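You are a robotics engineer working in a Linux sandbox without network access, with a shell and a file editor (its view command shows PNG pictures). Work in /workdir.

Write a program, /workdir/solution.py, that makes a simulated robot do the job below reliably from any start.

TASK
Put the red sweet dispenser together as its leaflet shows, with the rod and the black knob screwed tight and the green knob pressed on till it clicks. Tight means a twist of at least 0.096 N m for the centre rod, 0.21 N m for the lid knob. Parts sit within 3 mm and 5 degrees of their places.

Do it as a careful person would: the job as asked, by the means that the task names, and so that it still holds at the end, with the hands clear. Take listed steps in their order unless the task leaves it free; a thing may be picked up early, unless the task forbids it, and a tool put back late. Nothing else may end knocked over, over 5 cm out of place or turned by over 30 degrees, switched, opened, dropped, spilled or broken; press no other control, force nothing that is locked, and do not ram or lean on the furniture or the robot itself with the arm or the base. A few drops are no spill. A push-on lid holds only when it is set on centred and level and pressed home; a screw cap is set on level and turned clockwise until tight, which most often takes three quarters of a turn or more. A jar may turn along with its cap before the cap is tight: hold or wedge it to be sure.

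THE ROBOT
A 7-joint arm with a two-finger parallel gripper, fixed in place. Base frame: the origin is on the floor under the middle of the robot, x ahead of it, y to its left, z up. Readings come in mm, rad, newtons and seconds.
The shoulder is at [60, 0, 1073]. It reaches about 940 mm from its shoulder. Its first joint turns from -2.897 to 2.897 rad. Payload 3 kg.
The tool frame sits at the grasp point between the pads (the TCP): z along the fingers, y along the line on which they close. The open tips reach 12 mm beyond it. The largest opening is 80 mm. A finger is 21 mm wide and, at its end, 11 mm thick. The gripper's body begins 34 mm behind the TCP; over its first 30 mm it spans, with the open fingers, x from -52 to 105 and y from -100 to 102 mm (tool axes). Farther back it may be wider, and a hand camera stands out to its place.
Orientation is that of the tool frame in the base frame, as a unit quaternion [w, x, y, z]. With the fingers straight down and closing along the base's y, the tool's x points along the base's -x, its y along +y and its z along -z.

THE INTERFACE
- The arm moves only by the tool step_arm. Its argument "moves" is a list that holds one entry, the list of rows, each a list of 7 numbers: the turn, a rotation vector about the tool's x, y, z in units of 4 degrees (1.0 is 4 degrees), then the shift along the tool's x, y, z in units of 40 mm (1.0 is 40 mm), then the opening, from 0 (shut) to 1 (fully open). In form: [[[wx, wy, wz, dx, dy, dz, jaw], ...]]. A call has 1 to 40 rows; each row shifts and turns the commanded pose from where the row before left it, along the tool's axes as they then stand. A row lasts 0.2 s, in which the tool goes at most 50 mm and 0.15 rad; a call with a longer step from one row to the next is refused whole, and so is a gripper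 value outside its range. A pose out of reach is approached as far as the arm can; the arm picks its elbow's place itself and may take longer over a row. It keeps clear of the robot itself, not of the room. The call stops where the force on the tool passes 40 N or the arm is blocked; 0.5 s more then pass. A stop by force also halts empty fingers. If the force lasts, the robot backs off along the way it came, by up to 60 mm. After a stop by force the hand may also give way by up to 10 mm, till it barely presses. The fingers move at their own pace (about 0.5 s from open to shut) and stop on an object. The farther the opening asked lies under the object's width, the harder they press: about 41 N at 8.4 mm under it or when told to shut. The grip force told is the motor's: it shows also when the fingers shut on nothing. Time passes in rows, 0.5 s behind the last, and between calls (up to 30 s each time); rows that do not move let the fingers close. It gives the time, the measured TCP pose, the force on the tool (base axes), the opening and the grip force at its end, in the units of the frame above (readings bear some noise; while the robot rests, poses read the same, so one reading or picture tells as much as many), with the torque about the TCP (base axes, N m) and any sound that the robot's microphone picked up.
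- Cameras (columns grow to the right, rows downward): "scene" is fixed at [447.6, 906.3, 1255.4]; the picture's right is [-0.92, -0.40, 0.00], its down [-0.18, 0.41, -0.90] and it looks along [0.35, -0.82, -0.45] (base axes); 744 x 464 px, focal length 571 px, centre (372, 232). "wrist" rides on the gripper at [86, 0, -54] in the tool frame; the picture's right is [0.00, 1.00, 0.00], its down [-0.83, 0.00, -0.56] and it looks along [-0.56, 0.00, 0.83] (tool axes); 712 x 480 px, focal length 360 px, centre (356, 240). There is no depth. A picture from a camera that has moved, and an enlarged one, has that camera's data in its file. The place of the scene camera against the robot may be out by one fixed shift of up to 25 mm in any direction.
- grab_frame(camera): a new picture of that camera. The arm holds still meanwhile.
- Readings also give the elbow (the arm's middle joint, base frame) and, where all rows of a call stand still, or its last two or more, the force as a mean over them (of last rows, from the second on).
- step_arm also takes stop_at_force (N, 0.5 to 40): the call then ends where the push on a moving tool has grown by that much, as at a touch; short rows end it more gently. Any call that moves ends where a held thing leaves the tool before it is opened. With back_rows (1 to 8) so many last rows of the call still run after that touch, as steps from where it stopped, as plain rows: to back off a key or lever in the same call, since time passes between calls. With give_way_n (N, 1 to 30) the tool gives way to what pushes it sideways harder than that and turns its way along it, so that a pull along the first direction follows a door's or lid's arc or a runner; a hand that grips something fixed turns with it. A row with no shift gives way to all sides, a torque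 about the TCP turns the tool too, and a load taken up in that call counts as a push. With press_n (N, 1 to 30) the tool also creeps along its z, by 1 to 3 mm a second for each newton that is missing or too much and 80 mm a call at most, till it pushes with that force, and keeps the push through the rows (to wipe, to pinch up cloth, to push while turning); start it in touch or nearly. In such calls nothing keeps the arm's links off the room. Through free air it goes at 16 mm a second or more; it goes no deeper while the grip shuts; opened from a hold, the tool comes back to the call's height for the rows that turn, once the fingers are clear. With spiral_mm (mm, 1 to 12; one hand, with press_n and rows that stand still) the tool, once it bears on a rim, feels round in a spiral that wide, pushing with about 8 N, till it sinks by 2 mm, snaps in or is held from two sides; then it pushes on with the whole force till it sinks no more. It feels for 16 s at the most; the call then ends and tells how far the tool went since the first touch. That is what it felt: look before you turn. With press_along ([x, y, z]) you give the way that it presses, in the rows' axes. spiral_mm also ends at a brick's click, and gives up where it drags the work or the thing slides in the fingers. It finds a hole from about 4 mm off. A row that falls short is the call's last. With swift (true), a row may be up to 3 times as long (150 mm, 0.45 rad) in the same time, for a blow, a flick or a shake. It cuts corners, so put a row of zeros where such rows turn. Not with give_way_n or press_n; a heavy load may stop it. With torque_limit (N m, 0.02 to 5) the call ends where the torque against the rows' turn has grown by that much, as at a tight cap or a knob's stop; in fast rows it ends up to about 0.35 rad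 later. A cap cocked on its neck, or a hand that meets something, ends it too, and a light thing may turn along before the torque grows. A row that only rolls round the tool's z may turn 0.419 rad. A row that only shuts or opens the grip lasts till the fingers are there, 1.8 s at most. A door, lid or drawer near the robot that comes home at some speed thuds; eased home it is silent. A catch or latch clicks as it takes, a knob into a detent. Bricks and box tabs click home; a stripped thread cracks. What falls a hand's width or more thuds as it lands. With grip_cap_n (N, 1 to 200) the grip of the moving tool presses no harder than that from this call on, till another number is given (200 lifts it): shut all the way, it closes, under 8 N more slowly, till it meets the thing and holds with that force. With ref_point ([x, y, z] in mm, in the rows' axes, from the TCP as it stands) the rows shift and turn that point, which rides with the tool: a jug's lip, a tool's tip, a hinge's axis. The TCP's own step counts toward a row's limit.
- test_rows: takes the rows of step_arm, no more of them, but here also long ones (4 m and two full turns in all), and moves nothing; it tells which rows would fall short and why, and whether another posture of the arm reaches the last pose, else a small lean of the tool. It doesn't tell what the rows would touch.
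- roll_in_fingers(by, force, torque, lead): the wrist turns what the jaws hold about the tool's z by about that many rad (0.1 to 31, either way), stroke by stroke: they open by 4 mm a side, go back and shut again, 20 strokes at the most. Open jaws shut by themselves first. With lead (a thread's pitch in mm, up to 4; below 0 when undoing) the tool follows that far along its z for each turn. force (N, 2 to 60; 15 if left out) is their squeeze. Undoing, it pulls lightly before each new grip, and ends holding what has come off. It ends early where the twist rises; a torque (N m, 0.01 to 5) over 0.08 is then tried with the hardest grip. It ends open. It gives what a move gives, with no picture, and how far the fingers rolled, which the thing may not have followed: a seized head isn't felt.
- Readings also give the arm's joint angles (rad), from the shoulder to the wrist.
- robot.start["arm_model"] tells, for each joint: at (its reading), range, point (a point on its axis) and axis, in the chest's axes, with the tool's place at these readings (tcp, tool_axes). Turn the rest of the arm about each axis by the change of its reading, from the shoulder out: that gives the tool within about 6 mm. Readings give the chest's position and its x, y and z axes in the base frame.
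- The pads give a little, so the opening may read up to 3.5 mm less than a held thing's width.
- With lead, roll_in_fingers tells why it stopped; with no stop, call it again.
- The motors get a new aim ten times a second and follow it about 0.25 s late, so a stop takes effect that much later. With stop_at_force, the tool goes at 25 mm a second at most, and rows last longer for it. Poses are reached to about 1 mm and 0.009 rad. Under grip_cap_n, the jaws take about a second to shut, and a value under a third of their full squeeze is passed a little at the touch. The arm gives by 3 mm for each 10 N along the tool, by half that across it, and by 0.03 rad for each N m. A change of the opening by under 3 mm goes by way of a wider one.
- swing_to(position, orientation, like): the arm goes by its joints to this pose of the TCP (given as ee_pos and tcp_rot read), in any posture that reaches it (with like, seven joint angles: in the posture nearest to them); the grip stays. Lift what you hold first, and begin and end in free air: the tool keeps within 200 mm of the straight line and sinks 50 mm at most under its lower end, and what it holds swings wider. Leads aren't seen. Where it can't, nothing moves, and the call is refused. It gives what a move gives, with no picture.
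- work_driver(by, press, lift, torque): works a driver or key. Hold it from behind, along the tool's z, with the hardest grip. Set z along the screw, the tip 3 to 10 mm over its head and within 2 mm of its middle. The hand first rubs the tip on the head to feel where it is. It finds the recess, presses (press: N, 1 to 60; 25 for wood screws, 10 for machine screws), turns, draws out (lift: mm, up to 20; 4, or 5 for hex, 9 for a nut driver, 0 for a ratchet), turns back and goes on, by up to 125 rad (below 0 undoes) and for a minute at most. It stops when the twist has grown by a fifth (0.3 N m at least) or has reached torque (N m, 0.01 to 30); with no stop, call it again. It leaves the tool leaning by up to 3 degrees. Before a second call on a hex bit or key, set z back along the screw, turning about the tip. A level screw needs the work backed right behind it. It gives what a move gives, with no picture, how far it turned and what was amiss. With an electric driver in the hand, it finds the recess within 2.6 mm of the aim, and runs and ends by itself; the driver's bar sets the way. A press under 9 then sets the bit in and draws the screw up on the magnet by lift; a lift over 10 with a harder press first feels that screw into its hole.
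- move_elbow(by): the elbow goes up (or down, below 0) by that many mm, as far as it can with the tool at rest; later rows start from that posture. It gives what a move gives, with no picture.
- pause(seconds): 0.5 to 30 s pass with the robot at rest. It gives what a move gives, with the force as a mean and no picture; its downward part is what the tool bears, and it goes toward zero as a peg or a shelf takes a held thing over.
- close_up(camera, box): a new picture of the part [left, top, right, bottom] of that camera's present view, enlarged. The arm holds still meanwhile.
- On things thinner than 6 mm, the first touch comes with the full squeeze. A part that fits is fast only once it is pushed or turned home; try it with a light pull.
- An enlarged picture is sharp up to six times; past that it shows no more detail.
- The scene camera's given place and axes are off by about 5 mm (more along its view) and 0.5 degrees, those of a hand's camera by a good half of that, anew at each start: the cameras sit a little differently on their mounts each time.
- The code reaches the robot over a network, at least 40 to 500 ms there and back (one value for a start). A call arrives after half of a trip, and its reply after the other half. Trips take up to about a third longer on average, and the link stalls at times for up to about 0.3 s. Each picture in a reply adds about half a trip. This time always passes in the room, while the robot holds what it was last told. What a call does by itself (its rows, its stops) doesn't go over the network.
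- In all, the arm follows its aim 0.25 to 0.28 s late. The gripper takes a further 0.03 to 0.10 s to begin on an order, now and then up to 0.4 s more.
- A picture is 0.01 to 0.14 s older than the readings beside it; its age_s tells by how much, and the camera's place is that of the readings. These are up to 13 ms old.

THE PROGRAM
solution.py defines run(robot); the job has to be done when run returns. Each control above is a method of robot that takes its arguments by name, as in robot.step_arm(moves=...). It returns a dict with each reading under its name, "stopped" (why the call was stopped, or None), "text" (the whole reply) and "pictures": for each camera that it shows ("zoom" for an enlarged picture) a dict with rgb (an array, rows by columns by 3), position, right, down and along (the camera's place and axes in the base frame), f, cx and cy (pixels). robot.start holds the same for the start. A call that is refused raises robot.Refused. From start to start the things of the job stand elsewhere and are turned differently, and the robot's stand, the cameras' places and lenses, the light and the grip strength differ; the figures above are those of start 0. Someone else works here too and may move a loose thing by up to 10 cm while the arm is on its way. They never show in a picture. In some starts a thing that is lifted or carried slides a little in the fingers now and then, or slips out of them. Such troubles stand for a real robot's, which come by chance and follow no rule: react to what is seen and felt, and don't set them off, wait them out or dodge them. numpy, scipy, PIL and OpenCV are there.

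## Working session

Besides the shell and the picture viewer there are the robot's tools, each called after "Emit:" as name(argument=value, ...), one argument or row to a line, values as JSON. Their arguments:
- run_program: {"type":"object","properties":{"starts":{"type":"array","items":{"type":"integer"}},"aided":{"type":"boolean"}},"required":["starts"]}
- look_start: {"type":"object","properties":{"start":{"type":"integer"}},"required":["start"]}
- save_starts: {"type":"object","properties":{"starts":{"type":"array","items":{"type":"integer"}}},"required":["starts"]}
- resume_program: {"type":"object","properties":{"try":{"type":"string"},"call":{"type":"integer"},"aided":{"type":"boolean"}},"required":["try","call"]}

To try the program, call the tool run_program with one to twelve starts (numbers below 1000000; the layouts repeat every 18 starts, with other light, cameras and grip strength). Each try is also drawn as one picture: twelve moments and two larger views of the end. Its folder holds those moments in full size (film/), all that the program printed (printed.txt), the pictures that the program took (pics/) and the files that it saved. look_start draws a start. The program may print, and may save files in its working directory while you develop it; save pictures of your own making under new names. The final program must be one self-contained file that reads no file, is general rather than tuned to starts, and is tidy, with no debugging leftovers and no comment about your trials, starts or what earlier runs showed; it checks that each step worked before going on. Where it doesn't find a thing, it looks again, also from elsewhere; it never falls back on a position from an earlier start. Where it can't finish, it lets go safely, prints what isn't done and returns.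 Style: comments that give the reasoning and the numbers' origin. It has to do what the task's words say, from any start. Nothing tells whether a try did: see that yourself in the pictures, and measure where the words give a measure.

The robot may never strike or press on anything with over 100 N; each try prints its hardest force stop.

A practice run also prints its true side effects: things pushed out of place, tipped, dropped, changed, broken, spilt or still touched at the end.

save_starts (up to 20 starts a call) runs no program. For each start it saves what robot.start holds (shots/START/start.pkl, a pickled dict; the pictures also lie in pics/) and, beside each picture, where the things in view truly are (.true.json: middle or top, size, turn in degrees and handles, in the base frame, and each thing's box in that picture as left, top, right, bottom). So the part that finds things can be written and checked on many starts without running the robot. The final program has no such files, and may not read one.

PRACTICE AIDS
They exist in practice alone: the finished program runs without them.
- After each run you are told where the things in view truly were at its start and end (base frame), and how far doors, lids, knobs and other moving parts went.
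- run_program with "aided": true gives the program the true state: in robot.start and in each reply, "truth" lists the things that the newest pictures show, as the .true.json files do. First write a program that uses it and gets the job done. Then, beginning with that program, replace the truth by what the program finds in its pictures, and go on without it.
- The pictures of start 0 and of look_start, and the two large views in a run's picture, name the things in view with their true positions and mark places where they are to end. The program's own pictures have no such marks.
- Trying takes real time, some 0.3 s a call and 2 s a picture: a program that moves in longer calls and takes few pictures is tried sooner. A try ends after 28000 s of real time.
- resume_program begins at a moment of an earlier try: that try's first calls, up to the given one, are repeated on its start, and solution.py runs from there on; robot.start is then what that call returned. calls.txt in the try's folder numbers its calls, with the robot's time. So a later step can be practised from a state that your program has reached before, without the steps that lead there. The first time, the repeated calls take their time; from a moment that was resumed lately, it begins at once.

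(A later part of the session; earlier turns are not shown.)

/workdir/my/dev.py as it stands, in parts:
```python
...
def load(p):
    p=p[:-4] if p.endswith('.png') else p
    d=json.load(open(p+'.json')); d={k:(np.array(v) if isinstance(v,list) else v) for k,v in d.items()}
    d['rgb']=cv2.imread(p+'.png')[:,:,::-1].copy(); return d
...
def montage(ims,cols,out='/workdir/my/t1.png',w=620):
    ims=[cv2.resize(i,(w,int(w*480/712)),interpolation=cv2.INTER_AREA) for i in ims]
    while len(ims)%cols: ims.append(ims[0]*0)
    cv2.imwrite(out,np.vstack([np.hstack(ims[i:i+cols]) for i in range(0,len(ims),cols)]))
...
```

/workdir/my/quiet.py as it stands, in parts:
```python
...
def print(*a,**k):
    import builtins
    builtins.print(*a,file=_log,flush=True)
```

View /workdir/runs/045_start134/film.png

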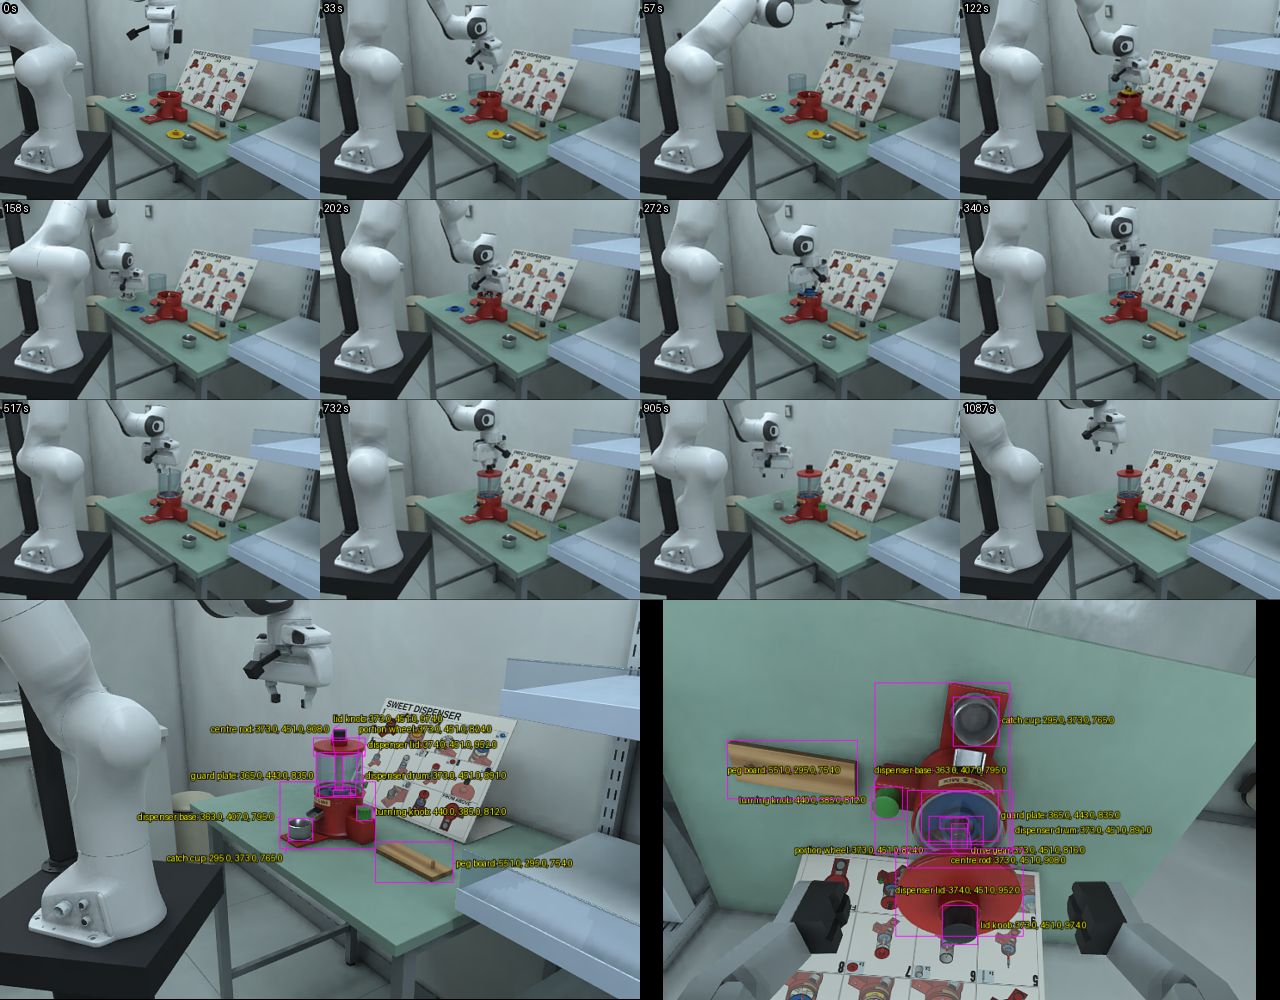

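```bash
cd /workdir; mkdir -p my/src_045; cp src/* my/src_045/; cat src/e_scene.py
```

```text
# ---------------------------------------------------------------- knowing where things are

TABLE_HEIGHT = 740.0    # a usual table; only the first guess, the pictures give the true height
BOARD_TOP = 12.0
FREE = np.array([4, 4, 4, 6, 6, 4])     # spreads for fit


class Part:
    """A part of the dispenser.

    width: the thickness of what the fingers grip; floor: the height on the part
    that their tips stay above; wall: the radius of the wall, if that is gripped.
    seat: its foot's place on the dispenser; entry: the height at which its foot
    first meets the dispenser. thread: the height at which its thread catches;
    torque: what it is screwed to. sure: the lowest match that counts as seeing it.
    """

    def __init__(self, name, shape, width, floor, seat, entry, wall=0.0, thread=0.0, torque=0.0,
                 sure=0.6):
        self.name, self.shape, self.width, self.floor, self.wall = name, shape, width, floor, wall
        self.seat, self.entry, self.sure = shift(*seat), entry, sure
        self.thread, self.torque = thread, torque


ROD_TOP = 231.5
# In the leaflet's order. Seats and entries are the heights at which the parts bear on each other.
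# The gear and the drum are held high, so that the palm clears the rim and the rod.
# The torques are a quarter or more over the 0.096 and 0.21 N m that are asked.
PARTS = [
    Part("gear", GEAR, 24, 7, (0, 0, 66), STUD_TOP),
    Part("wheel", WHEEL, 36, 15, (0, 0, 71), STUD_TOP),
    Part("guard", GUARD, 48, 3, (0, 0, 87.5), STUD_TOP),
    Part("rod", ROD, 18, 84, (0, 0, 104), STUD_TOP, thread=111, torque=0.14, sure=0.45),
    Part("drum", DRUM, 3, 95, (0, 0, 95.5), 104, wall=52.4, sure=0.45),
    Part("lid", LID, 39, 10, (0, 0, 200), ROD_TOP),
    Part("black knob", BLACK_KNOB, 30, 2, (0, 0, 224), ROD_TOP, thread=227.5, torque=0.27),
    Part("green knob", GREEN_KNOB, 34, 4, (*PIN, 60), 71.5),
    Part("cup", CUP, 54, 15, (*TRAY_RING, 8), 12.4),
]


def spins(step, span=360):
    return [turn(z=a * DEG) for a in np.arange(-span / 2, span / 2 + (span < 360), step)]


def settled(shape, attitude):
    """The thing, turned like this, on a level surface with its middle above the origin."""
    low = carry(attitude, shape.hull - shape.middle)[:, 2].min()
    return shift(z=-low) @ attitude @ shift(*-shape.middle)


def flipped(shape, pose):
    """The pose with the thing's ends swapped."""
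    return pose @ shift(*2 * shape.middle) @ turn(y=np.pi)


def stands_on_head(shape):
    """The rod can't, and the flat parts land as they are carried: with their hubs up."""
    return shape.tall and shape is not ROD


@cache
def rests(shape):
    """How a thing can rest: upright, on its side unless it is flat, and on its head.

    The drum looks the same either way up.
    """
    side = min((settled(shape, turn(y=a * DEG)) for a in range(80, 101)),
               key=lambda pose: carry(pose, shape.middle)[2])
    head = flipped(shape, np.eye(4))
    return ([np.eye(4)] + [side] * shape.tall
            + [head] * (stands_on_head(shape) and shape is not DRUM))


def nearest_rest(shape, pose, surface):
    """The pose into which the thing would settle on a surface at this height."""
    rest = min(rests(shape), key=lambda r: abs(tilt(r) - tilt(pose)))
    spin = np.arctan2(pose[1, 2], pose[0, 2]) if tilt(rest) else heading(pose)
    return shift(*carry(pose, shape.middle)[:2], surface) @ turn(z=spin) @ rest


def turns_of(shape, rest):
    """Turns about the vertical that look different: by 6 mm at the thing's ends, or 20 degrees."""
    if shape is GUARD:
        return spins(20)
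    if shape is BOARD:
        return spins(6, 180)
    return spins(min(6 / shape.middle[2] / DEG, 20)) if abs(rest[2, 2]) < 0.3 else [np.eye(4)]


def spread(shape, sizes):
    """Only the guard and the board show how they are turned about their axis."""
    return sizes * np.r_[np.ones(5), shape in (GUARD, BOARD)]


def sliding(pose):
    """Spreads for fit that let a thing at this pose only slide and spin on a level surface."""
    plumb = np.arange(3) == abs(pose[2, :3]).argmax()
    return np.r_[3 * ~plumb, 4 * plumb]


def overview(angle):
    """A drawn-in tool pose at this bearing, 85 mm above the finished dispenser."""
    return unpolar([angle, 400, TABLE_HEIGHT + 330, 0, 0, 0])


class Scene:
    """What is known of the table and the things on it, and the ways of looking at them."""

    def __init__(self, arm):
        self.arm = arm
        self.places = {}        # shape: pose, for all that isn't in the hand or in the dispenser
        self.fitted = []        # the parts that are in their places
        self.load = None        # (shape, pose in the tool frame) of what the hand holds
        self.mirages = []       # (shape, pose) where a close look showed nothing

    @property
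    def site(self):
        return self.places[BASE]

    def things(self, *but):
        known = list(self.places.items()) + [(p.shape, self.site @ p.seat) for p in self.fitted]
        return [thing for thing in known if thing[0] not in but]

    def hiders(self, *but):
        held = [(self.load[0], self.arm.pose @ self.load[1])] if self.load else []
        return self.things(TABLE, *but) + [h for h in held if h[0] not in but]

    def bulk(self):
        """Points on the hand and on what it holds."""
        points = hand_points(max(self.arm.width, 80 * self.arm.jaw))
        if self.load:
            hull = carry(self.load[1], self.load[0].hull)
            points = np.vstack([points, np.c_[hull, np.zeros(len(hull))]])
        return points

    def room(self):
        """How near the arm and what it holds are to anything now."""
        return clearance([self.arm.aim], self.bulk(), self.things(), np.inf)[0]

    def inset(self, points):
        """How far inside the table's edges these points are."""
        local = carry(inverse(self.places[TABLE]), points)[..., :2]
        return (TABLE.boxes[0, 1, :2] - abs(local)).min(-1)

    def exposure(self, points):
        """A part is best carried low and over the table, where a fall does it no harm."""
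        return bool(self.load) * ((35 - self.inset(points)).clip(0) / 3 + points[:, 2] / 25)

    def unwind(self):
        """Rows can turn the wrist over, which suits no planned way. Higher up it can swing back."""
        arm = self.arm
        for _ in range(6):
            if abs(arm.reply["joint angles"][4]) > 2:
                arm.follow([shift(z=50) @ arm.aim], rest=1, stop_at_force=6)
                arm.swing_to(arm.aim, self.room() - 3)
                LOG("  unwind", arm.reply["joint angles"], arm.pose[:3, 3])

    def go(self, goal):
        """Moves through free air."""
        self.unwind()
        way = route(self.arm.aim, goal, self.bulk(), self.things(), self.exposure)
        if way is None:
            raise Setback("there is no free way")
        for poses, room in way:
            # Rows run straight, but let the elbow wander till a joint meets its end.
            # So where there is room the arm goes by its joints, into a known posture.
            # Where it is tight the hand feels its way; 8 N would shift the dispenser.
            if not (room > 15 and self.arm.swing_to(poses[-1], room - 3)
                    or self.arm.follow(poses, 45, 0.14, rest=1, stop_at_force=6)):
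                raise Setback(self.arm.reply["stopped"] or "the arm fell short")

    # ---- where to look from

    def vantages(self, targets, distances):
        """Tool poses with 25 mm of air that have one of the targets just above the fingers."""
        poses = np.array([shift(*target) @ hand(bearing(target) + yaw * DEG, lean * DEG)
                          @ shift(*-carry(MOUNT, (0, -0.1 * distance, distance)))
                          for target in targets for distance in distances
                          for yaw in (-70, -35, 0, 35, 70) for lean in (-25, -12, 0, 15)])
        points = self.bulk() if self.load else hand_points(80)
        return poses[clearance(poses, points, self.things()) > 25]

    def look_from(self, vantage, *ball):
        """A picture from there, past open fingers unless they hold something."""
        self.go(vantage)
        if not self.load and self.arm.jaw < 1:
            self.arm.grip(80)
        return self.arm.look(*ball)

    def sees(self, tool, points, *but):
        x, y, depth = carry(inverse(tool @ MOUNT), points).T
        framed = (abs(x) < 0.9 * depth) & (y > -0.6 * depth) & (y < 0.25 * depth)
        return framed & unhidden(points, carry(tool, MOUNT[:3, 3]), self.things(TABLE, *but))

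    def effort(self, poses):
        """The way to these poses in mm, with a turn of 1 rad taken as 100 mm."""
        here = polar(self.arm.aim)
        return np.array([length((polar(p) - here) * (600, 1, 1, 100, 100, 100)) for p in poses])

    def table_spots(self, step):
        """Points on the free part of the table, as far as the arm reaches."""
        spots = self.places[TABLE][:3, 3] + grid(510, step)
        spots = spots[(self.inset(spots) > 0) & (length(spots - SHOULDER) < 980)]
        for shape in (BASE, LEAFLET):
            if shape in self.places:
                local = carry(inverse(self.places[shape]), spots + 5 * UP)
                spots = spots[shape.distance(local) > 8]
        return spots

    def survey(self):
        """Pictures that between them show nearly every spot of the table twice."""
        spots = self.table_spots(40) + 10 * UP
        targets = self.table_spots(170)
        poses = self.vantages(targets + np.random.uniform(-40, 40, targets.shape) * (1, 1, 0),
                              (300, 420))
        seen = np.array([self.sees(p, spots) & (length(spots - carry(p, MOUNT[:3, 3])) < 520)
                         for p in poses])
        wanted, views = np.where(seen.any(0), 3.0, 0), []
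        while len(views) < 6 and (seen @ wanted).max() > 0.06 * len(spots):
            k = np.argmax(seen @ wanted * (1 - self.effort(poses) / 2500))
            views.append(self.look_from(poses[k]))
            wanted[seen[k]] = np.where(wanted[seen[k]] > 1, 1, 0)
            seen[length(poses[:, :3, 3] - poses[k, :3, 3]) < 100] = False
        return views

    def look_at(self, shape, pose, others=(), margin=None, distance=230):
        """A picture from where the thing shows best, and from another side than the other views.

        With a margin (mm) it is enlarged to the thing and that much round it.
        """
        middle = carry(pose, shape.middle)
        points = carry(pose, shape.hull[thinned(len(shape.hull), 40)])
        poses = self.vantages([middle], (distance + shape.radius / 2, 1.4 * distance))
        if not len(poses):
            raise Setback("there is no place to look from")
        rays = np.array([carry(p, MOUNT[:3, 3]) for p in poses]) - middle
        merit = (np.array([self.sees(p, points, shape).mean() for p in poses])
                 - self.effort(poses) / 2500 - length(rays) / 800)
        for view in others:
            merit += np.minimum(length(unit(rays) - unit(view.eye - middle)), 0.5)
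        ball = [middle, shape.radius + margin] if margin else []
        return self.look_from(poses[merit.argmax()], *ball)

    # ---- the dispenser and the furniture

    def reddest(self, views):
        """Where a column of the dispenser's size would be red in all views."""
        column = Shape(colour="red", core=[arc(r, z) for r in (25, 50) for z in (15, 45, 75, 95)])
        spots = (*SHOULDER[:2], TABLE_HEIGHT) + grid(900, 12)
        spots = spots[length((spots - SHOULDER)[:, :2]) < 900]
        return spots[np.prod([colour_share(column, np.eye(4), [view], spots, most=80)
                              for view in views], 0).argmax()]

    def find_dispenser(self):
        """Finds the dispenser from a high, drawn-in pose; returns the picture."""
        self.places = {TABLE: shift(600, 0, TABLE_HEIGHT + 140)}    # stands for all that is unknown
        scene = [View(self.arm.robot.start["pictures"]["scene"], np.zeros(6))]
        first = bearing(self.reddest(scene))
        for angle in [first, first, 0.0, 0.8, -0.8]:
            view = self.look_from(overview(angle))
            poses = [shift(*self.reddest(scene + [view]))]
            score, site = best_match(BASE, [poses[0] @ s for s in spins(5)], [view], grid(42, 3), 2)
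            if score > 0.55:
                self.places = {BASE: fit(BASE, site, [view], sliding(site), windows=(4, 3, 2, 2))}
                return view
            scene = []
        raise Setback("the dispenser isn't to be seen")

    def find_furniture(self, views):
        """The dispenser faces the table's front, and the leaflet stands somewhere behind it."""
        table = self.site
        # Lines on the floor look like the table's front edge, so the nearest clear edge counts.
        for ahead in range(100, -151, -50):
            score, pose = best_match(TABLE_FRONT, [self.site @ s for s in spins(1, 40)], views,
                                     np.arange(ahead, ahead + 51, 3)[:, None] * self.site[:3, 0], 4)
            if score > 0.7:
                table = fit(TABLE_FRONT, pose, views, np.array([6, 0, 0, 0, 0, 2]),
                            windows=(6, 4, 3))
                break
        table = best_match(TABLE_SIDES, [table], views,
                           np.arange(-300, 301, 6)[:, None] * table[:3, 1], 4)[1]
        table = fit(TABLE_SIDES, table, views, np.array([0, 6, 0, 0, 0, 0]), windows=(5, 4, 3))
        self.places[TABLE] = self.places[SHELVING] = table
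        cards = [table @ shift(100, 0, 5) @ s @ turn(y=LEAFLET_LEAN) for s in spins(2, 40)]
        score, card = best_match(LEAFLET, cards, views, grid(200, 6), 4)
        if score > 0.6:
            self.places[LEAFLET] = fit(LEAFLET, card, views, FREE / 2, windows=(6, 4, 3))

    def measure_dispenser(self):
        """Close pictures from five sides give its pose and the camera's offset on the hand."""
        views = []
        for yaw, lean, back, height in [(0, -20, 30, 220), (85, 0, 0, 140), (0, 0, 0, 140),
                                        (-85, 0, 0, 140), (0, 25, 0, 160)]:
            goal = (shift(*self.site[:3, 3]) @ turn(z=bearing(self.site[:3, 3]))
                    @ shift(-back, 0, height) @ hand(yaw * DEG, lean * DEG))
            if clearance([goal], hand_points(80), self.things())[0] > 10:
                views.append(self.look_from(goal))
                if len(views) == 1:
                    self.places[BASE] = best_match(BASE, [self.site @ s for s in spins(2, 16)],
                                                   views, grid(15, 1.5), 1)[1]
        for _ in range(2):
            self.places[BASE] = calibrate(self.site, views)
        scores = [match(BASE, self.site, [view], slack=0.5)[0] for view in views]
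        LOG("calibrated", show(self.site), self.arm.error[:3], self.arm.error[3:] / DEG, np.array(scores))
        SNAP(self, "calibrated", None, views, self.site)
        if len(views) < 4 or min(scores) < 0.6:
            raise Setback("the pictures of the dispenser don't agree")
        self.places[TABLE][2, 3] = self.site[2, 3]
        return views

    def firm_parts(self):
        """The base and its parts with under 0.5 mm of play as one shape, and what may hide that."""
        layers = [(BASE, 0)] + [(p.shape, p.seat[2, 3]) for p in self.fitted
                                if p.shape in (ROD, DRUM, LID, BLACK_KNOB)]
        return stacked(layers), self.hiders(*(shape for shape, _ in layers))

    def track_dispenser(self, views):
        """Follows the dispenser, which stands loose, through small pushes.

        Tells whether it is still about there. A glance past a held part can
        tell that, but its many like rims make any wider search there unsafe.
        """
        shape, hiders = self.firm_parts()
        seen = fit(shape, self.site, views, np.array([2, 2, 0, 0, 0, 1]), hiders)
        before, after = (
            match(shape, pose, views, slack=0.4, hiders=hiders, most=1200, least=0.03)[0]
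            for pose in (self.site, seen))
        LOG("  site %.2f %.2f" % (before, after), show(inverse(self.site) @ seen)[[0, 1, 5]])
        if after > max(before + 0.04, 0.65):
            self.places[BASE] = seen
        return max(before, after) > 0.62

    def recover_dispenser(self):
        """Measures the dispenser anew from two sides, wherever within 110 mm it is now."""
        views, site = [], self.site
        for _ in range(2):
            views.append(self.look_at(self.firm_parts()[0], site, views, distance=280))
            shape, hiders = self.firm_parts()
            for reach, step, turns in [(111, 3, spins(4, 96)), (5, 0.7, spins(1, 6))]:
                site = best_match(shape, [site @ s for s in turns], views, grid(reach, step),
                                  0.7 * step, hiders, 500)[1]
            site = fit(shape, site, views, np.array([2, 2, 0, 0, 0, 1]), hiders)
            old, new = (match(shape, pose, views, slack=0.5, hiders=hiders, most=1200, least=0.1)[0]
                        for pose in (self.site, site))
            LOG("  site anew %.2f %.2f" % (old, new), show(inverse(self.site) @ site)[[0, 1, 5]])
            if new > max(old + 0.02, 0.62):
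                self.places[BASE] = site
            site = self.site
        SNAP(self, "anew", None, views, site)

    # ---- loose things

    def is_possible(self, shape, pose):
        """Whether the thing would rest on the table or on something there, and not inside it."""
        if tilt(pose) > 110 * DEG and not stands_on_head(shape):
            return False
        hull = carry(pose, shape.hull)
        gap = min(other.distance(carry(inverse(place), hull)).min()
                  for other, place in self.things(shape))
        return -5 < gap < BOARD_TOP + 3 and self.inset(carry(pose, shape.middle)) > 0

    def candidates(self, shape, views, ways, near=None):
        """(match, pose) of likely places where the thing rests in one of these ways, best first.

        With `near`, only as far from there as someone may have moved it (100 mm) and a little more.
        """
        spots = self.table_spots(8)
        if near is not None:
            spots = spots[length((spots - carry(near, shape.middle))[:, :2]) < 125]
        rough = []
        for rest in ways:
            attitudes = [t @ rest for t in turns_of(shape, rest)]
            found = search(shape, attitudes, views, spots)
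            if shape not in (BOARD, DRUM) and BOARD in self.places:
                on_board = spots[BOARD.distance(carry(inverse(self.places[BOARD]), spots)) < 1]
                found = search(shape, attitudes, views, on_board + BOARD_TOP * UP)[:3] + found
            rough += [(pose, len(attitudes)) for pose in found if self.is_possible(shape, pose)][:7]
        found, hiders = [], self.hiders(shape)
        for pose, count in rough:
            middle = shift(*carry(pose, shape.middle))
            turns = spins(90 / count, 360 / count) if count > 1 else [np.eye(4)]
            pose = best_match(shape, [middle @ t @ inverse(middle) @ pose for t in turns], views,
                              grid(7.5, 1.5), 1.2, hiders)[1]
            pose = fit(shape, pose, views, spread(shape, sliding(pose)), hiders, (2.5, 2, 1.5))
            # What shows in only one of many pictures is doubtful, and so is what has misled before.
            score = match(shape, pose, views, slack=1.2, hiders=hiders, least=len(views) / 4)[0]
            score -= 0.15 * sum(other is shape and apart(place, pose) < 25
                                for other, place in self.mirages)
            if self.is_possible(shape, pose):
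                found.append((score, pose))
        return sorted(found, key=lambda f: -f[0])

    def likeliest(self, shape, views, near=None, toppled=False):
        """(match, pose) of the best candidate; a toppled one has to fit better than one upright."""
        found = self.candidates(shape, views, rests(shape)[:1], near)
        if toppled and not (found and found[0][0] > 0.85):
            found += [(score - 0.04, pose)
                      for score, pose in self.candidates(shape, views, rests(shape)[1:], near)]
        LOG("  likeliest", NAMES[shape], [(round(s, 2), show(inverse(self.site) @ p)[:3].round().tolist(), round(tilt(p) / DEG)) for s, p in sorted(found, key=lambda f: -f[0])[:3]])
        return max(found, key=lambda f: f[0], default=(0.0, None))

    def note_all(self, views, lost=None):
        """Notes every loose thing anew. Those with a colour come first: they can't be mistaken."""
        loose = [BOARD] + [p.shape for p in PARTS if p not in self.fitted]
        self.places = {shape: pose for shape, pose in self.places.items() if shape not in loose}
        for shape in sorted(loose, key=lambda s: (s is lost, s.colour is None, s is BLACK_KNOB)):
            score, pose = self.likeliest(shape, views, toppled=shape is lost)
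            if score > 0.35:
                self.places[shape] = pose

    def rest_pose(self, shape, pose, views):
        """The match and pose of a free fit; what rests level on table or board is held to that."""
        hiders = self.hiders(shape)
        pose = fit(shape, pose, views, spread(shape, FREE), hiders, (3, 2, 1.5, 1, 0.8, 0.6))
        LOG("  free", show(inverse(self.site) @ pose))
        for surface in self.site[2, 3] + np.array([0, BOARD_TOP]):
            rest = nearest_rest(shape, pose, surface)
            if (abs(tilt(rest) - tilt(pose)) < 6 * DEG
                    and length(carry(rest, shape.middle) - carry(pose, shape.middle)) < 3):
                pose = fit(shape, rest, views, spread(shape, sliding(rest)), hiders)
        score = match(shape, pose, views, slack=0.7, hiders=hiders)[0]
        return score * self.is_possible(shape, pose), pose

    def any_attitude(self, shape, pose, views, places=None):
        """The best (match, pose) with the thing's axis pointing any way.

        It is sought near pose, or at the shifts that `places` gives for each attitude.
        """
        middle, found = shift(*carry(pose, shape.middle)), []
        own = turn(z=heading(pose)) @ shift(*-shape.middle)
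        near = np.vstack([grid(12, 3) + z * UP for z in range(-6, 16, 3)])
        for slant in np.arange(0, 181, 15) * DEG:
            poses = [middle @ spin @ turn(y=slant) @ inverse(spin) @ own
                     for spin in spins(360 / max(1, int(24 * np.sin(slant))))]
            if places:
                tried = [best_match(shape, [p], views, places(p), 3, most=60, least=1)
                         for p in poses]
                poses = [max(tried, key=lambda f: f[0])[1]]
            rough = best_match(shape, poses, views, near, 2, self.hiders(shape), 60)[1]
            found.append(self.rest_pose(shape, rough, views))
        return max(found, key=lambda f: f[0])

    def search_dispenser(self, shape):
        """Notes where on the dispenser the thing fits best, should it have fallen onto that."""
        views = []
        for _ in range(3):
            views.append(self.look_at(self.firm_parts()[0], self.site, views, distance=260))
        body = stacked([(BASE, 0)] + [(p.shape, p.seat[2, 3]) for p in self.fitted
                                      if not p.seat[:2, 3].any()])
        # A map of its heights, out to the tray's end (144 mm) and the longest part beyond that.
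        reach, step = 240, 2
        ground = grid(reach, step)
        relief = np.max([z * (body.distance(ground + z * UP) < 0.5)
                         for z in range(0, 250, step)], 0).reshape(2 * reach // step + 1, -1)
        spots = grid(150, 4)
        spots = spots[body.distance(spots + UP) < 0]
        rim = shape.hull[length(shape.hull[:, :2]) > 0.8 * shape.hull[:, 0].max()]
        rim = rim[thinned(len(rim), 60)]

        def perches(pose):
            """Shifts that rest the thing's rim on the dispenser, one for each spot."""
            x, y, z = np.moveaxis(carry(inverse(self.site) @ pose, rim) + spots[:, None], -1, 0)
            below = relief[tuple(np.rint((v + reach) / step).astype(int) for v in (y, x))]
            return (spots + (below - z).max(1)[:, None] * UP) @ self.site[:3, :3].T

        score, pose = self.any_attitude(shape, self.site, views, perches)
        SNAP(self, "perch", next(p for p in PARTS if p.shape is shape), views, pose)
        LOG("perch", round(score, 2), show(inverse(self.site) @ pose)[:3], round(tilt(pose) / DEG), TRUE(next(p for p in PARTS if p.shape is shape), pose))
        if score > 0.35:
            self.places[shape] = pose

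    def right_way_round(self, shape, pose, views):
        """The drum's two ends are alike, and a knob's differ only by the hole in its foot."""
        ends = [pose, flipped(shape, pose)]
        if shape is DRUM:
            return min(ends, key=tilt)
        if shape not in (BLACK_KNOB, GREEN_KNOB):
            return pose

        def facing(view, end):
            foot = end[None, :3, 3]
            shown = view.shows(foot) & unhidden(foot, view.eye, self.hiders(shape))
            return shown[0] * unit(end[:3, 3] - view.eye) @ end[:3, 2]

        def best_sight():
            return max((facing(view, end), k, i)
                       for k, view in enumerate(views) for i, end in enumerate(ends))

        while best_sight()[0] < 0.3 and len(views) < 5:
            views = views + [self.look_at(shape, pose, views, margin=25)]
        _, k, i = best_sight()
        brightness = views[k].image.mean(2)
        centre, ring = (brightness.take(views[k].pixels(carry(ends[i], arc(radius, 0.6)[0])))
                        for radius in (1.5, 9))
        LOG("  hole", best_sight(), np.median(centre) / np.percentile(ring, 25))
        # A hole has two thirds of the brightness round it at most, a plain top all of it.
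        return ends[i] if np.median(centre) < 0.83 * np.percentile(ring, 25) else ends[1 - i]

    def inspect(self, part):
        """Measures the part from two sides; tells whether it was found near its last place."""
        shape, pose = part.shape, self.places[part.shape]
        views = [self.look_at(shape, pose)]
        stayed = match(shape, pose, views, grid(4, 1), 1.2, self.hiders(shape)).max()
        score, elsewhere = self.likeliest(shape, views, pose, toppled=stayed < part.sure + 0.15)
        if score > stayed + 0.1:
            pose = self.places[shape] = elsewhere
        views.append(self.look_at(shape, pose, views, margin=25))
        pose = best_match(shape, [pose], views, grid(8, 1), 1.0, self.hiders(shape))[1]
        score, pose = self.rest_pose(shape, pose, views)
        if score < part.sure + 0.2 or tilt(pose) > 0:
            views.append(self.look_at(shape, pose, views, margin=25))
            score, pose = self.rest_pose(shape, pose, views)
            other = self.any_attitude(shape, pose, views)
            score, pose = other if other[0] > score + 0.03 else (score, pose)
        if score > part.sure:
            pose = self.right_way_round(shape, pose, views)
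        SNAP(self, "inspect", part, views, pose)
        LOG("inspect", part.name, round(stayed, 2), round(score, 2), show(inverse(self.site) @ pose)[:3], round(tilt(pose) / DEG), TRUE(part, pose))
        if score > part.sure:
            self.places[shape] = pose
        else:
            self.mirages.append((shape, self.places[shape]))
        return score > part.sure

    def locate(self, part):
        """The part's pose, from close by. If it is gone, dispenser and table are searched."""
        for attempt in range(6):
            if attempt in (1, 4):
                self.search_dispenser(part.shape)
            elif attempt:
                self.note_all(self.survey(), lost=part.shape)
            for _ in range(2):
                with suppress(Setback):     # the place may be one that the camera can't get at
                    if part.shape in self.places and self.inspect(part):
                        return self.places[part.shape]
        raise Setback("it isn't to be seen")
```

```bash
cd /workdir; sed -n 225,284p runs/045_start139/calls.txt | cut -c1-60 | paste - - - - ; ls runs/045_start139/pics | tail -30; cat my/dev.py
```

```text
225 601.6 s swing_to	226 603.1 s swing_to	227 606.3 s swing_to	228 609.5 s swing_to
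229 610.7 s swing_to	230 611.0 s close_up	231 614.8 s step_arm	232 615.8 s step_arm
233 616.9 s step_arm	234 619.6 s step_arm	235 621.9 s step_arm	236 630.1 s step_arm
237 631.4 s step_arm	238 633.5 s step_arm	239 634.5 s step_arm	240 635.8 s step_arm
241 636.8 s step_arm	242 719.8 s roll_in_fingers	243 722.6 s step_arm	244 723.8 s step_arm
245 724.1 s grab_frame	246 727.0 s swing_to	247 728.6 s swing_to	248 730.1 s swing_to
249 730.4 s grab_frame	250 732.9 s swing_to	251 734.8 s swing_to	252 735.1 s close_up
253 740.8 s swing_to	254 741.1 s close_up	255 742.7 s step_arm	256 746.3 s step_arm
257 748.1 s step_arm	258 748.4 s close_up	259 751.7 s step_arm	260 758.5 s swing_to
261 764.6 s step_arm	262 766.2 s swing_to	263 768.4 s step_arm	264 768.7 s close_up
265 783.2 s step_arm	266 786.4 s swing_to	267 790.1 s swing_to	268 791.7 s swing_to
269 793.3 s swing_to	270 793.6 s close_up	271 797.0 s step_arm	272 799.9 s step_arm
273 800.9 s step_arm	274 802.1 s step_arm	275 805.1 s step_arm	276 806.4 s step_arm
277 808.0 s swing_to	278 808.3 s grab_frame	279 810.8 s swing_to	280 813.5 s swing_to
281 815.8 s swing_to	282 816.9 s swing_to	283 817.2 s close_up	284 822.3 s swing_to
296_zoom.json
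296_zoom.png
303_zoom.json
303_zoom.png
309_zoom.json
309_zoom.png
318_wrist.json
318_wrist.png
323_zoom.json
323_zoom.png
329_zoom.json
329_zoom.png
333_zoom.json
333_zoom.png
344_zoom.json
344_zoom.png
353_wrist.json
353_wrist.png
357_wrist.json
357_wrist.png
360_zoom.json
360_zoom.png
363_zoom.json
363_zoom.png
367_zoom.json
367_zoom.png
372_zoom.json
372_zoom.png
383_wrist.json
383_wrist.png
import glob,sys,os,json
for _f in sorted(glob.glob('/workdir/src/*.py')): exec(compile(open(_f).read(),_f,'exec'))
np.set_printoptions(precision=2,suppress=True,linewidth=170)
def load(p):
    p=p[:-4] if p.endswith('.png') else p
    d=json.load(open(p+'.json')); d={k:(np.array(v) if isinstance(v,list) else v) for k,v in d.items()}
    d['rgb']=cv2.imread(p+'.png')[:,:,::-1].copy(); return d
def overlay(view,things,k=1,hiders=(),mask=True):
    im=cv2.resize(view.image[:,:,::-1],None,fx=k,fy=k,interpolation=cv2.INTER_CUBIC).clip(0,255)
    im=(255*(im/255)**.65).astype(np.uint8)
    if mask:
        cs,_=cv2.findContours(cv2.resize(view.free,None,fx=k,fy=k,interpolation=cv2.INTER_NEAREST),cv2.RETR_LIST,cv2.CHAIN_APPROX_NONE); cv2.drawContours(im,cs,-1,(255,0,255),1)
    for sh,T in things:
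        p,n=visible_edges(sh,T,view,hiders,200)
        for q in view.project(carry(T,p)):
            if abs(q).max()<3000: cv2.circle(im,(int(((q[0]+.5)*k-.5)*16),int(((q[1]+.5)*k-.5)*16)),13,(255,255,0),-1,cv2.LINE_AA,4)
    return im
def montage(ims,cols,out='/workdir/my/t1.png',w=620):
    ims=[cv2.resize(i,(w,int(w*480/712)),interpolation=cv2.INTER_AREA) for i in ims]
    while len(ims)%cols: ims.append(ims[0]*0)
    cv2.imwrite(out,np.vstack([np.hstack(ims[i:i+cols]) for i in range(0,len(ims),cols)]))
def show(T): return np.r_[T[:3,3],rotvec(T)/DEG]
def resid(shape_edges,base_shape,T,views,w=0.8,hiders=()):
    """per-curve radial / vertical correction"""
    for e in shape_edges:
        sh=Shape(edges=[e],tubes=base_shape.tubes,boxes=base_shape.boxes,opaque=base_shape.opaque); A=[];b=[];W=[];N=0
        for v in views:
            p,t=sh.edges(carry(inverse(T),v.eye),9999)
            if not len(p): continue
            s=v.shows(carry(T,p))
            for o,oT in hiders: s&=~o.hides(carry(inverse(oT)@T,p),carry(inverse(oT),v.eye))
            p,t=p[s],t[s]
            if len(p)<3: continue
            n=v.normals(carry(T,p),t@T[:3,:3].T); at=v.project(carry(T,p)); sc=v.scale(T[:3,3])
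            m,wt=nearest_edges(v,at,n,max(1.5,w*sc)); out=np.cross(t,UP)
            A.append(np.array([((v.project(carry(T,p+d))-at)*n).sum(1) for d in (out,UP,np.array([1,0,0]),np.array([0,1,0]))]).T/sc); b.append(m/sc); W.append(wt); N+=len(p)
        if not A: continue
        A,b,W=np.vstack(A),np.concatenate(b),np.concatenate(W); x=np.zeros(4)
        for i in range(10):
            ww=W/(1+((b-A@x)/.2)**2)**2; x=np.linalg.solve((A.T*ww)@A+.3*np.eye(4),(A.T*ww)@b)
        print('  curve',e[0][0],'dr,dz,dx,dy',x,'mad %.2f'%np.median(abs(b-A@x)),'w %.2f'%W.mean(),N)
_B={0:(694,81,-90),2:(363,477,-45),9:(544,81,-90),14:(644,31,-90)}
_P={0:(838,-143,-83),1:(699,-182,-77),2:(620,339,-46),3:(437,-602,-134),4:(742,157,-48),5:(551,454,-53),6:(605,397,-42),7:(634,397,-44),8:(552,294,-45),9:(633,-155,-90),10:(633,351,-54),11:(610,377,-20),12:(591,423,-41),13:(620,357,-55),14:(738,-230,-85),15:(503,419,-59),16:(537,500,-45),17:(317,-466,-125)}
def truth(i):
    t={}
    for f in glob.glob(f'/workdir/shots/{i}/pics/*.true.json'):
        for x in json.load(open(f))['things']: t[x['name']]=x
    b=_B.get(i) or (*t['dispenser base']['centre'][:2],t['dispenser base']['yaw'])
    out={'site':shift(b[0],b[1],740)@turn(z=(b[2]+90)*DEG)@shift(39.5,23.5),'peg board':shift(*_P[i][:2],740)@turn(z=_P[i][2]*DEG)}
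    for n,x in t.items():
        if n not in('dispenser base','peg board'):
            T=shift(*x['centre'][:2],x['foot_top_z'][0])@turn(z=(x['yaw']+90)*DEG)
            out[n]=T@shift(12) if n=='guard plate' else T
    return out
def stage1(i,err):
    d='/workdir/runs/%s_start%d/'%('010' if i<9 else '011',i)
    F=sorted(glob.glob(d+'pics/*_wrist.png'))[1:]
    return [View(load(f),err,80) for f in F]
def resid2(curves,solid,items,w=0.8,dof=(1,1,0,0)):
    """items: (pose, view, hiders); per-curve correction over all of them"""
    for e in curves:
        sh=Shape(edges=[e],tubes=solid.tubes,boxes=solid.boxes,opaque=solid.opaque); A=[];b=[];W=[]
        for T,v,hiders in items:
            p,t=sh.edges(carry(inverse(T),v.eye),9999)
            if not len(p): continue
            s=v.shows(carry(T,p))
            for o,oT in hiders: s&=~o.hides(carry(inverse(oT)@T,p),carry(inverse(oT),v.eye))
            p,t=p[s],t[s]
            if len(p)<3: continue
            n=v.normals(carry(T,p),t@T[:3,:3].T); at=v.project(carry(T,p)); sc=v.scale(T[:3,3])
            m,wt=nearest_edges(v,at,n,max(1.5,w*sc)); out=np.cross(t,UP)
            A.append(np.array([((v.project(carry(T,p+d))-at)*n).sum(1) for d in (out,UP,np.array([1,0,0]),np.array([0,1,0]))]).T/sc*dof); b.append(m/sc); W.append(wt)
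        if not A: continue
        A,b,W=np.vstack(A),np.concatenate(b),np.concatenate(W); x=np.zeros(4)
        for i in range(10):
            ww=W/(1+((b-A@x)/.25)**2)**2; x=np.linalg.solve((A.T*ww)@A+.3*np.eye(4),(A.T*ww)@b)
        print('  curve',e[0][0],'dr,dz,dx,dy',x,'mad %.2f'%np.median(abs(b-A@x)),'w %.2f'%W.mean(),len(W))
LOG=print
NAMES = {p.shape: p.name for p in PARTS} | {BOARD: "board"}
TNAMES={'drive gear':GEAR,'portion wheel':WHEEL,'guard plate':GUARD,'dispenser drum':DRUM,'dispenser lid':LID,'catch cup':CUP,'centre rod':ROD,'lid knob':BLACK_KNOB,'turning knob':GREEN_KNOB,'peg board':BOARD}
np.set_printoptions(legacy='1.25')
import pickle
SNAP=lambda *a:None; TRUE=lambda *a:''
SHAPES={v:k for k,v in NAMES.items()}|{'base':BASE,'table':TABLE,'leaflet':LEAFLET,'shelving':SHELVING}
PART={p.name:p for p in PARTS}
def snaps(d,tag=None,part=None):
    out=[]; f=open(d+'/snaps.pkl','rb'); J=None
    while True:
        try: s=pickle.load(f)
        except Exception: break
        s['dir']=d
        if (tag is None or s['tag']==tag) and (part is None or s['part']==part): out.append(s)
    return out
_J={}
def views_of(s):
    d=s['dir']
    if d not in _J: _J[d]=[(f[:-5],json.load(open(f))) for f in sorted(glob.glob(d+'/pics/*.json')) if 'true' not in f and 'scene' not in f]
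    out=[]
    for pos,f,cx,op in s['views']:
        n=min(_J[d],key=lambda j:length(np.array(j[1]['position'])-pos)+abs(j[1]['f']-f)+abs(j[1]['cx']-cx))[0]
        v=View(load(n),s['error'].copy() if not out else out[0].error,op); v.name=n; out.append(v)
    return out
def job_of(s):
    class A: pass
    a=A(); a.pose=a.aim=s['tool']; a.error=s['error']; J=Job(a)
    J.places={SHAPES[k]:v for k,v in s['places'].items()}; J.fitted=[PART[n] for n in s['fitted']]
    J.load=None if s['load'] is None else (PART[s['part']].shape,s['load']); return J
```

```bash
cd /workdir; export OMP_NUM_THREADS=1 OPENBLAS_NUM_THREADS=1; python3 - <<'E'
exec(open('my/dev.py').read())
d='runs/045_start139/pics/'
F=sorted(f for f in glob.glob(d+'*.png') if 280<int(os.path.basename(f)[:3])<345)
ims=[]
for f in F[:9]:
    p=load(f); im=p['rgb'][:,:,::-1].copy(); im=(255*(im/255)**.7).astype(np.uint8)
    cv2.putText(im,os.path.basename(f),(10,30),0,1,(0,255,255),2); ims.append(im); print(f,p['position'],p['along'])
montage(ims,3,w=480)
E
head -3 runs/045_start139/calls.txt
```

```text
runs/045_start139/pics/283_wrist.png [ 476.9  505.6 1083.6] [-0.45  0.34 -0.83]
runs/045_start139/pics/287_wrist.png [347.8 332.1 983.1] [-0.23  0.3  -0.93]
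runs/045_start139/pics/290_zoom.png [216.7 245.6 926.3] [ 0.41  0.64 -0.65]
runs/045_start139/pics/292_zoom.png [256.9 299.6 831.2] [ 0.41  0.7  -0.58]
runs/045_start139/pics/296_zoom.png [257.  299.8 781.1] [ 0.41  0.7  -0.58]
runs/045_start139/pics/303_zoom.png [544.1 421.3 907.1] [-0.57  0.58 -0.58]
runs/045_start139/pics/309_zoom.png [173.3 634.  810.6] [ 0.81  0.   -0.59]
runs/045_start139/pics/318_wrist.png [106.2 629.7 926.9] [ 0.76  0.02 -0.65]
runs/045_start139/pics/323_zoom.png [292.7 567.9 983.5] [-0.11  0.36 -0.92]
1 1.9 s swing_to
2 3.8 s swing_to
3 4.0 s grab_frame
```

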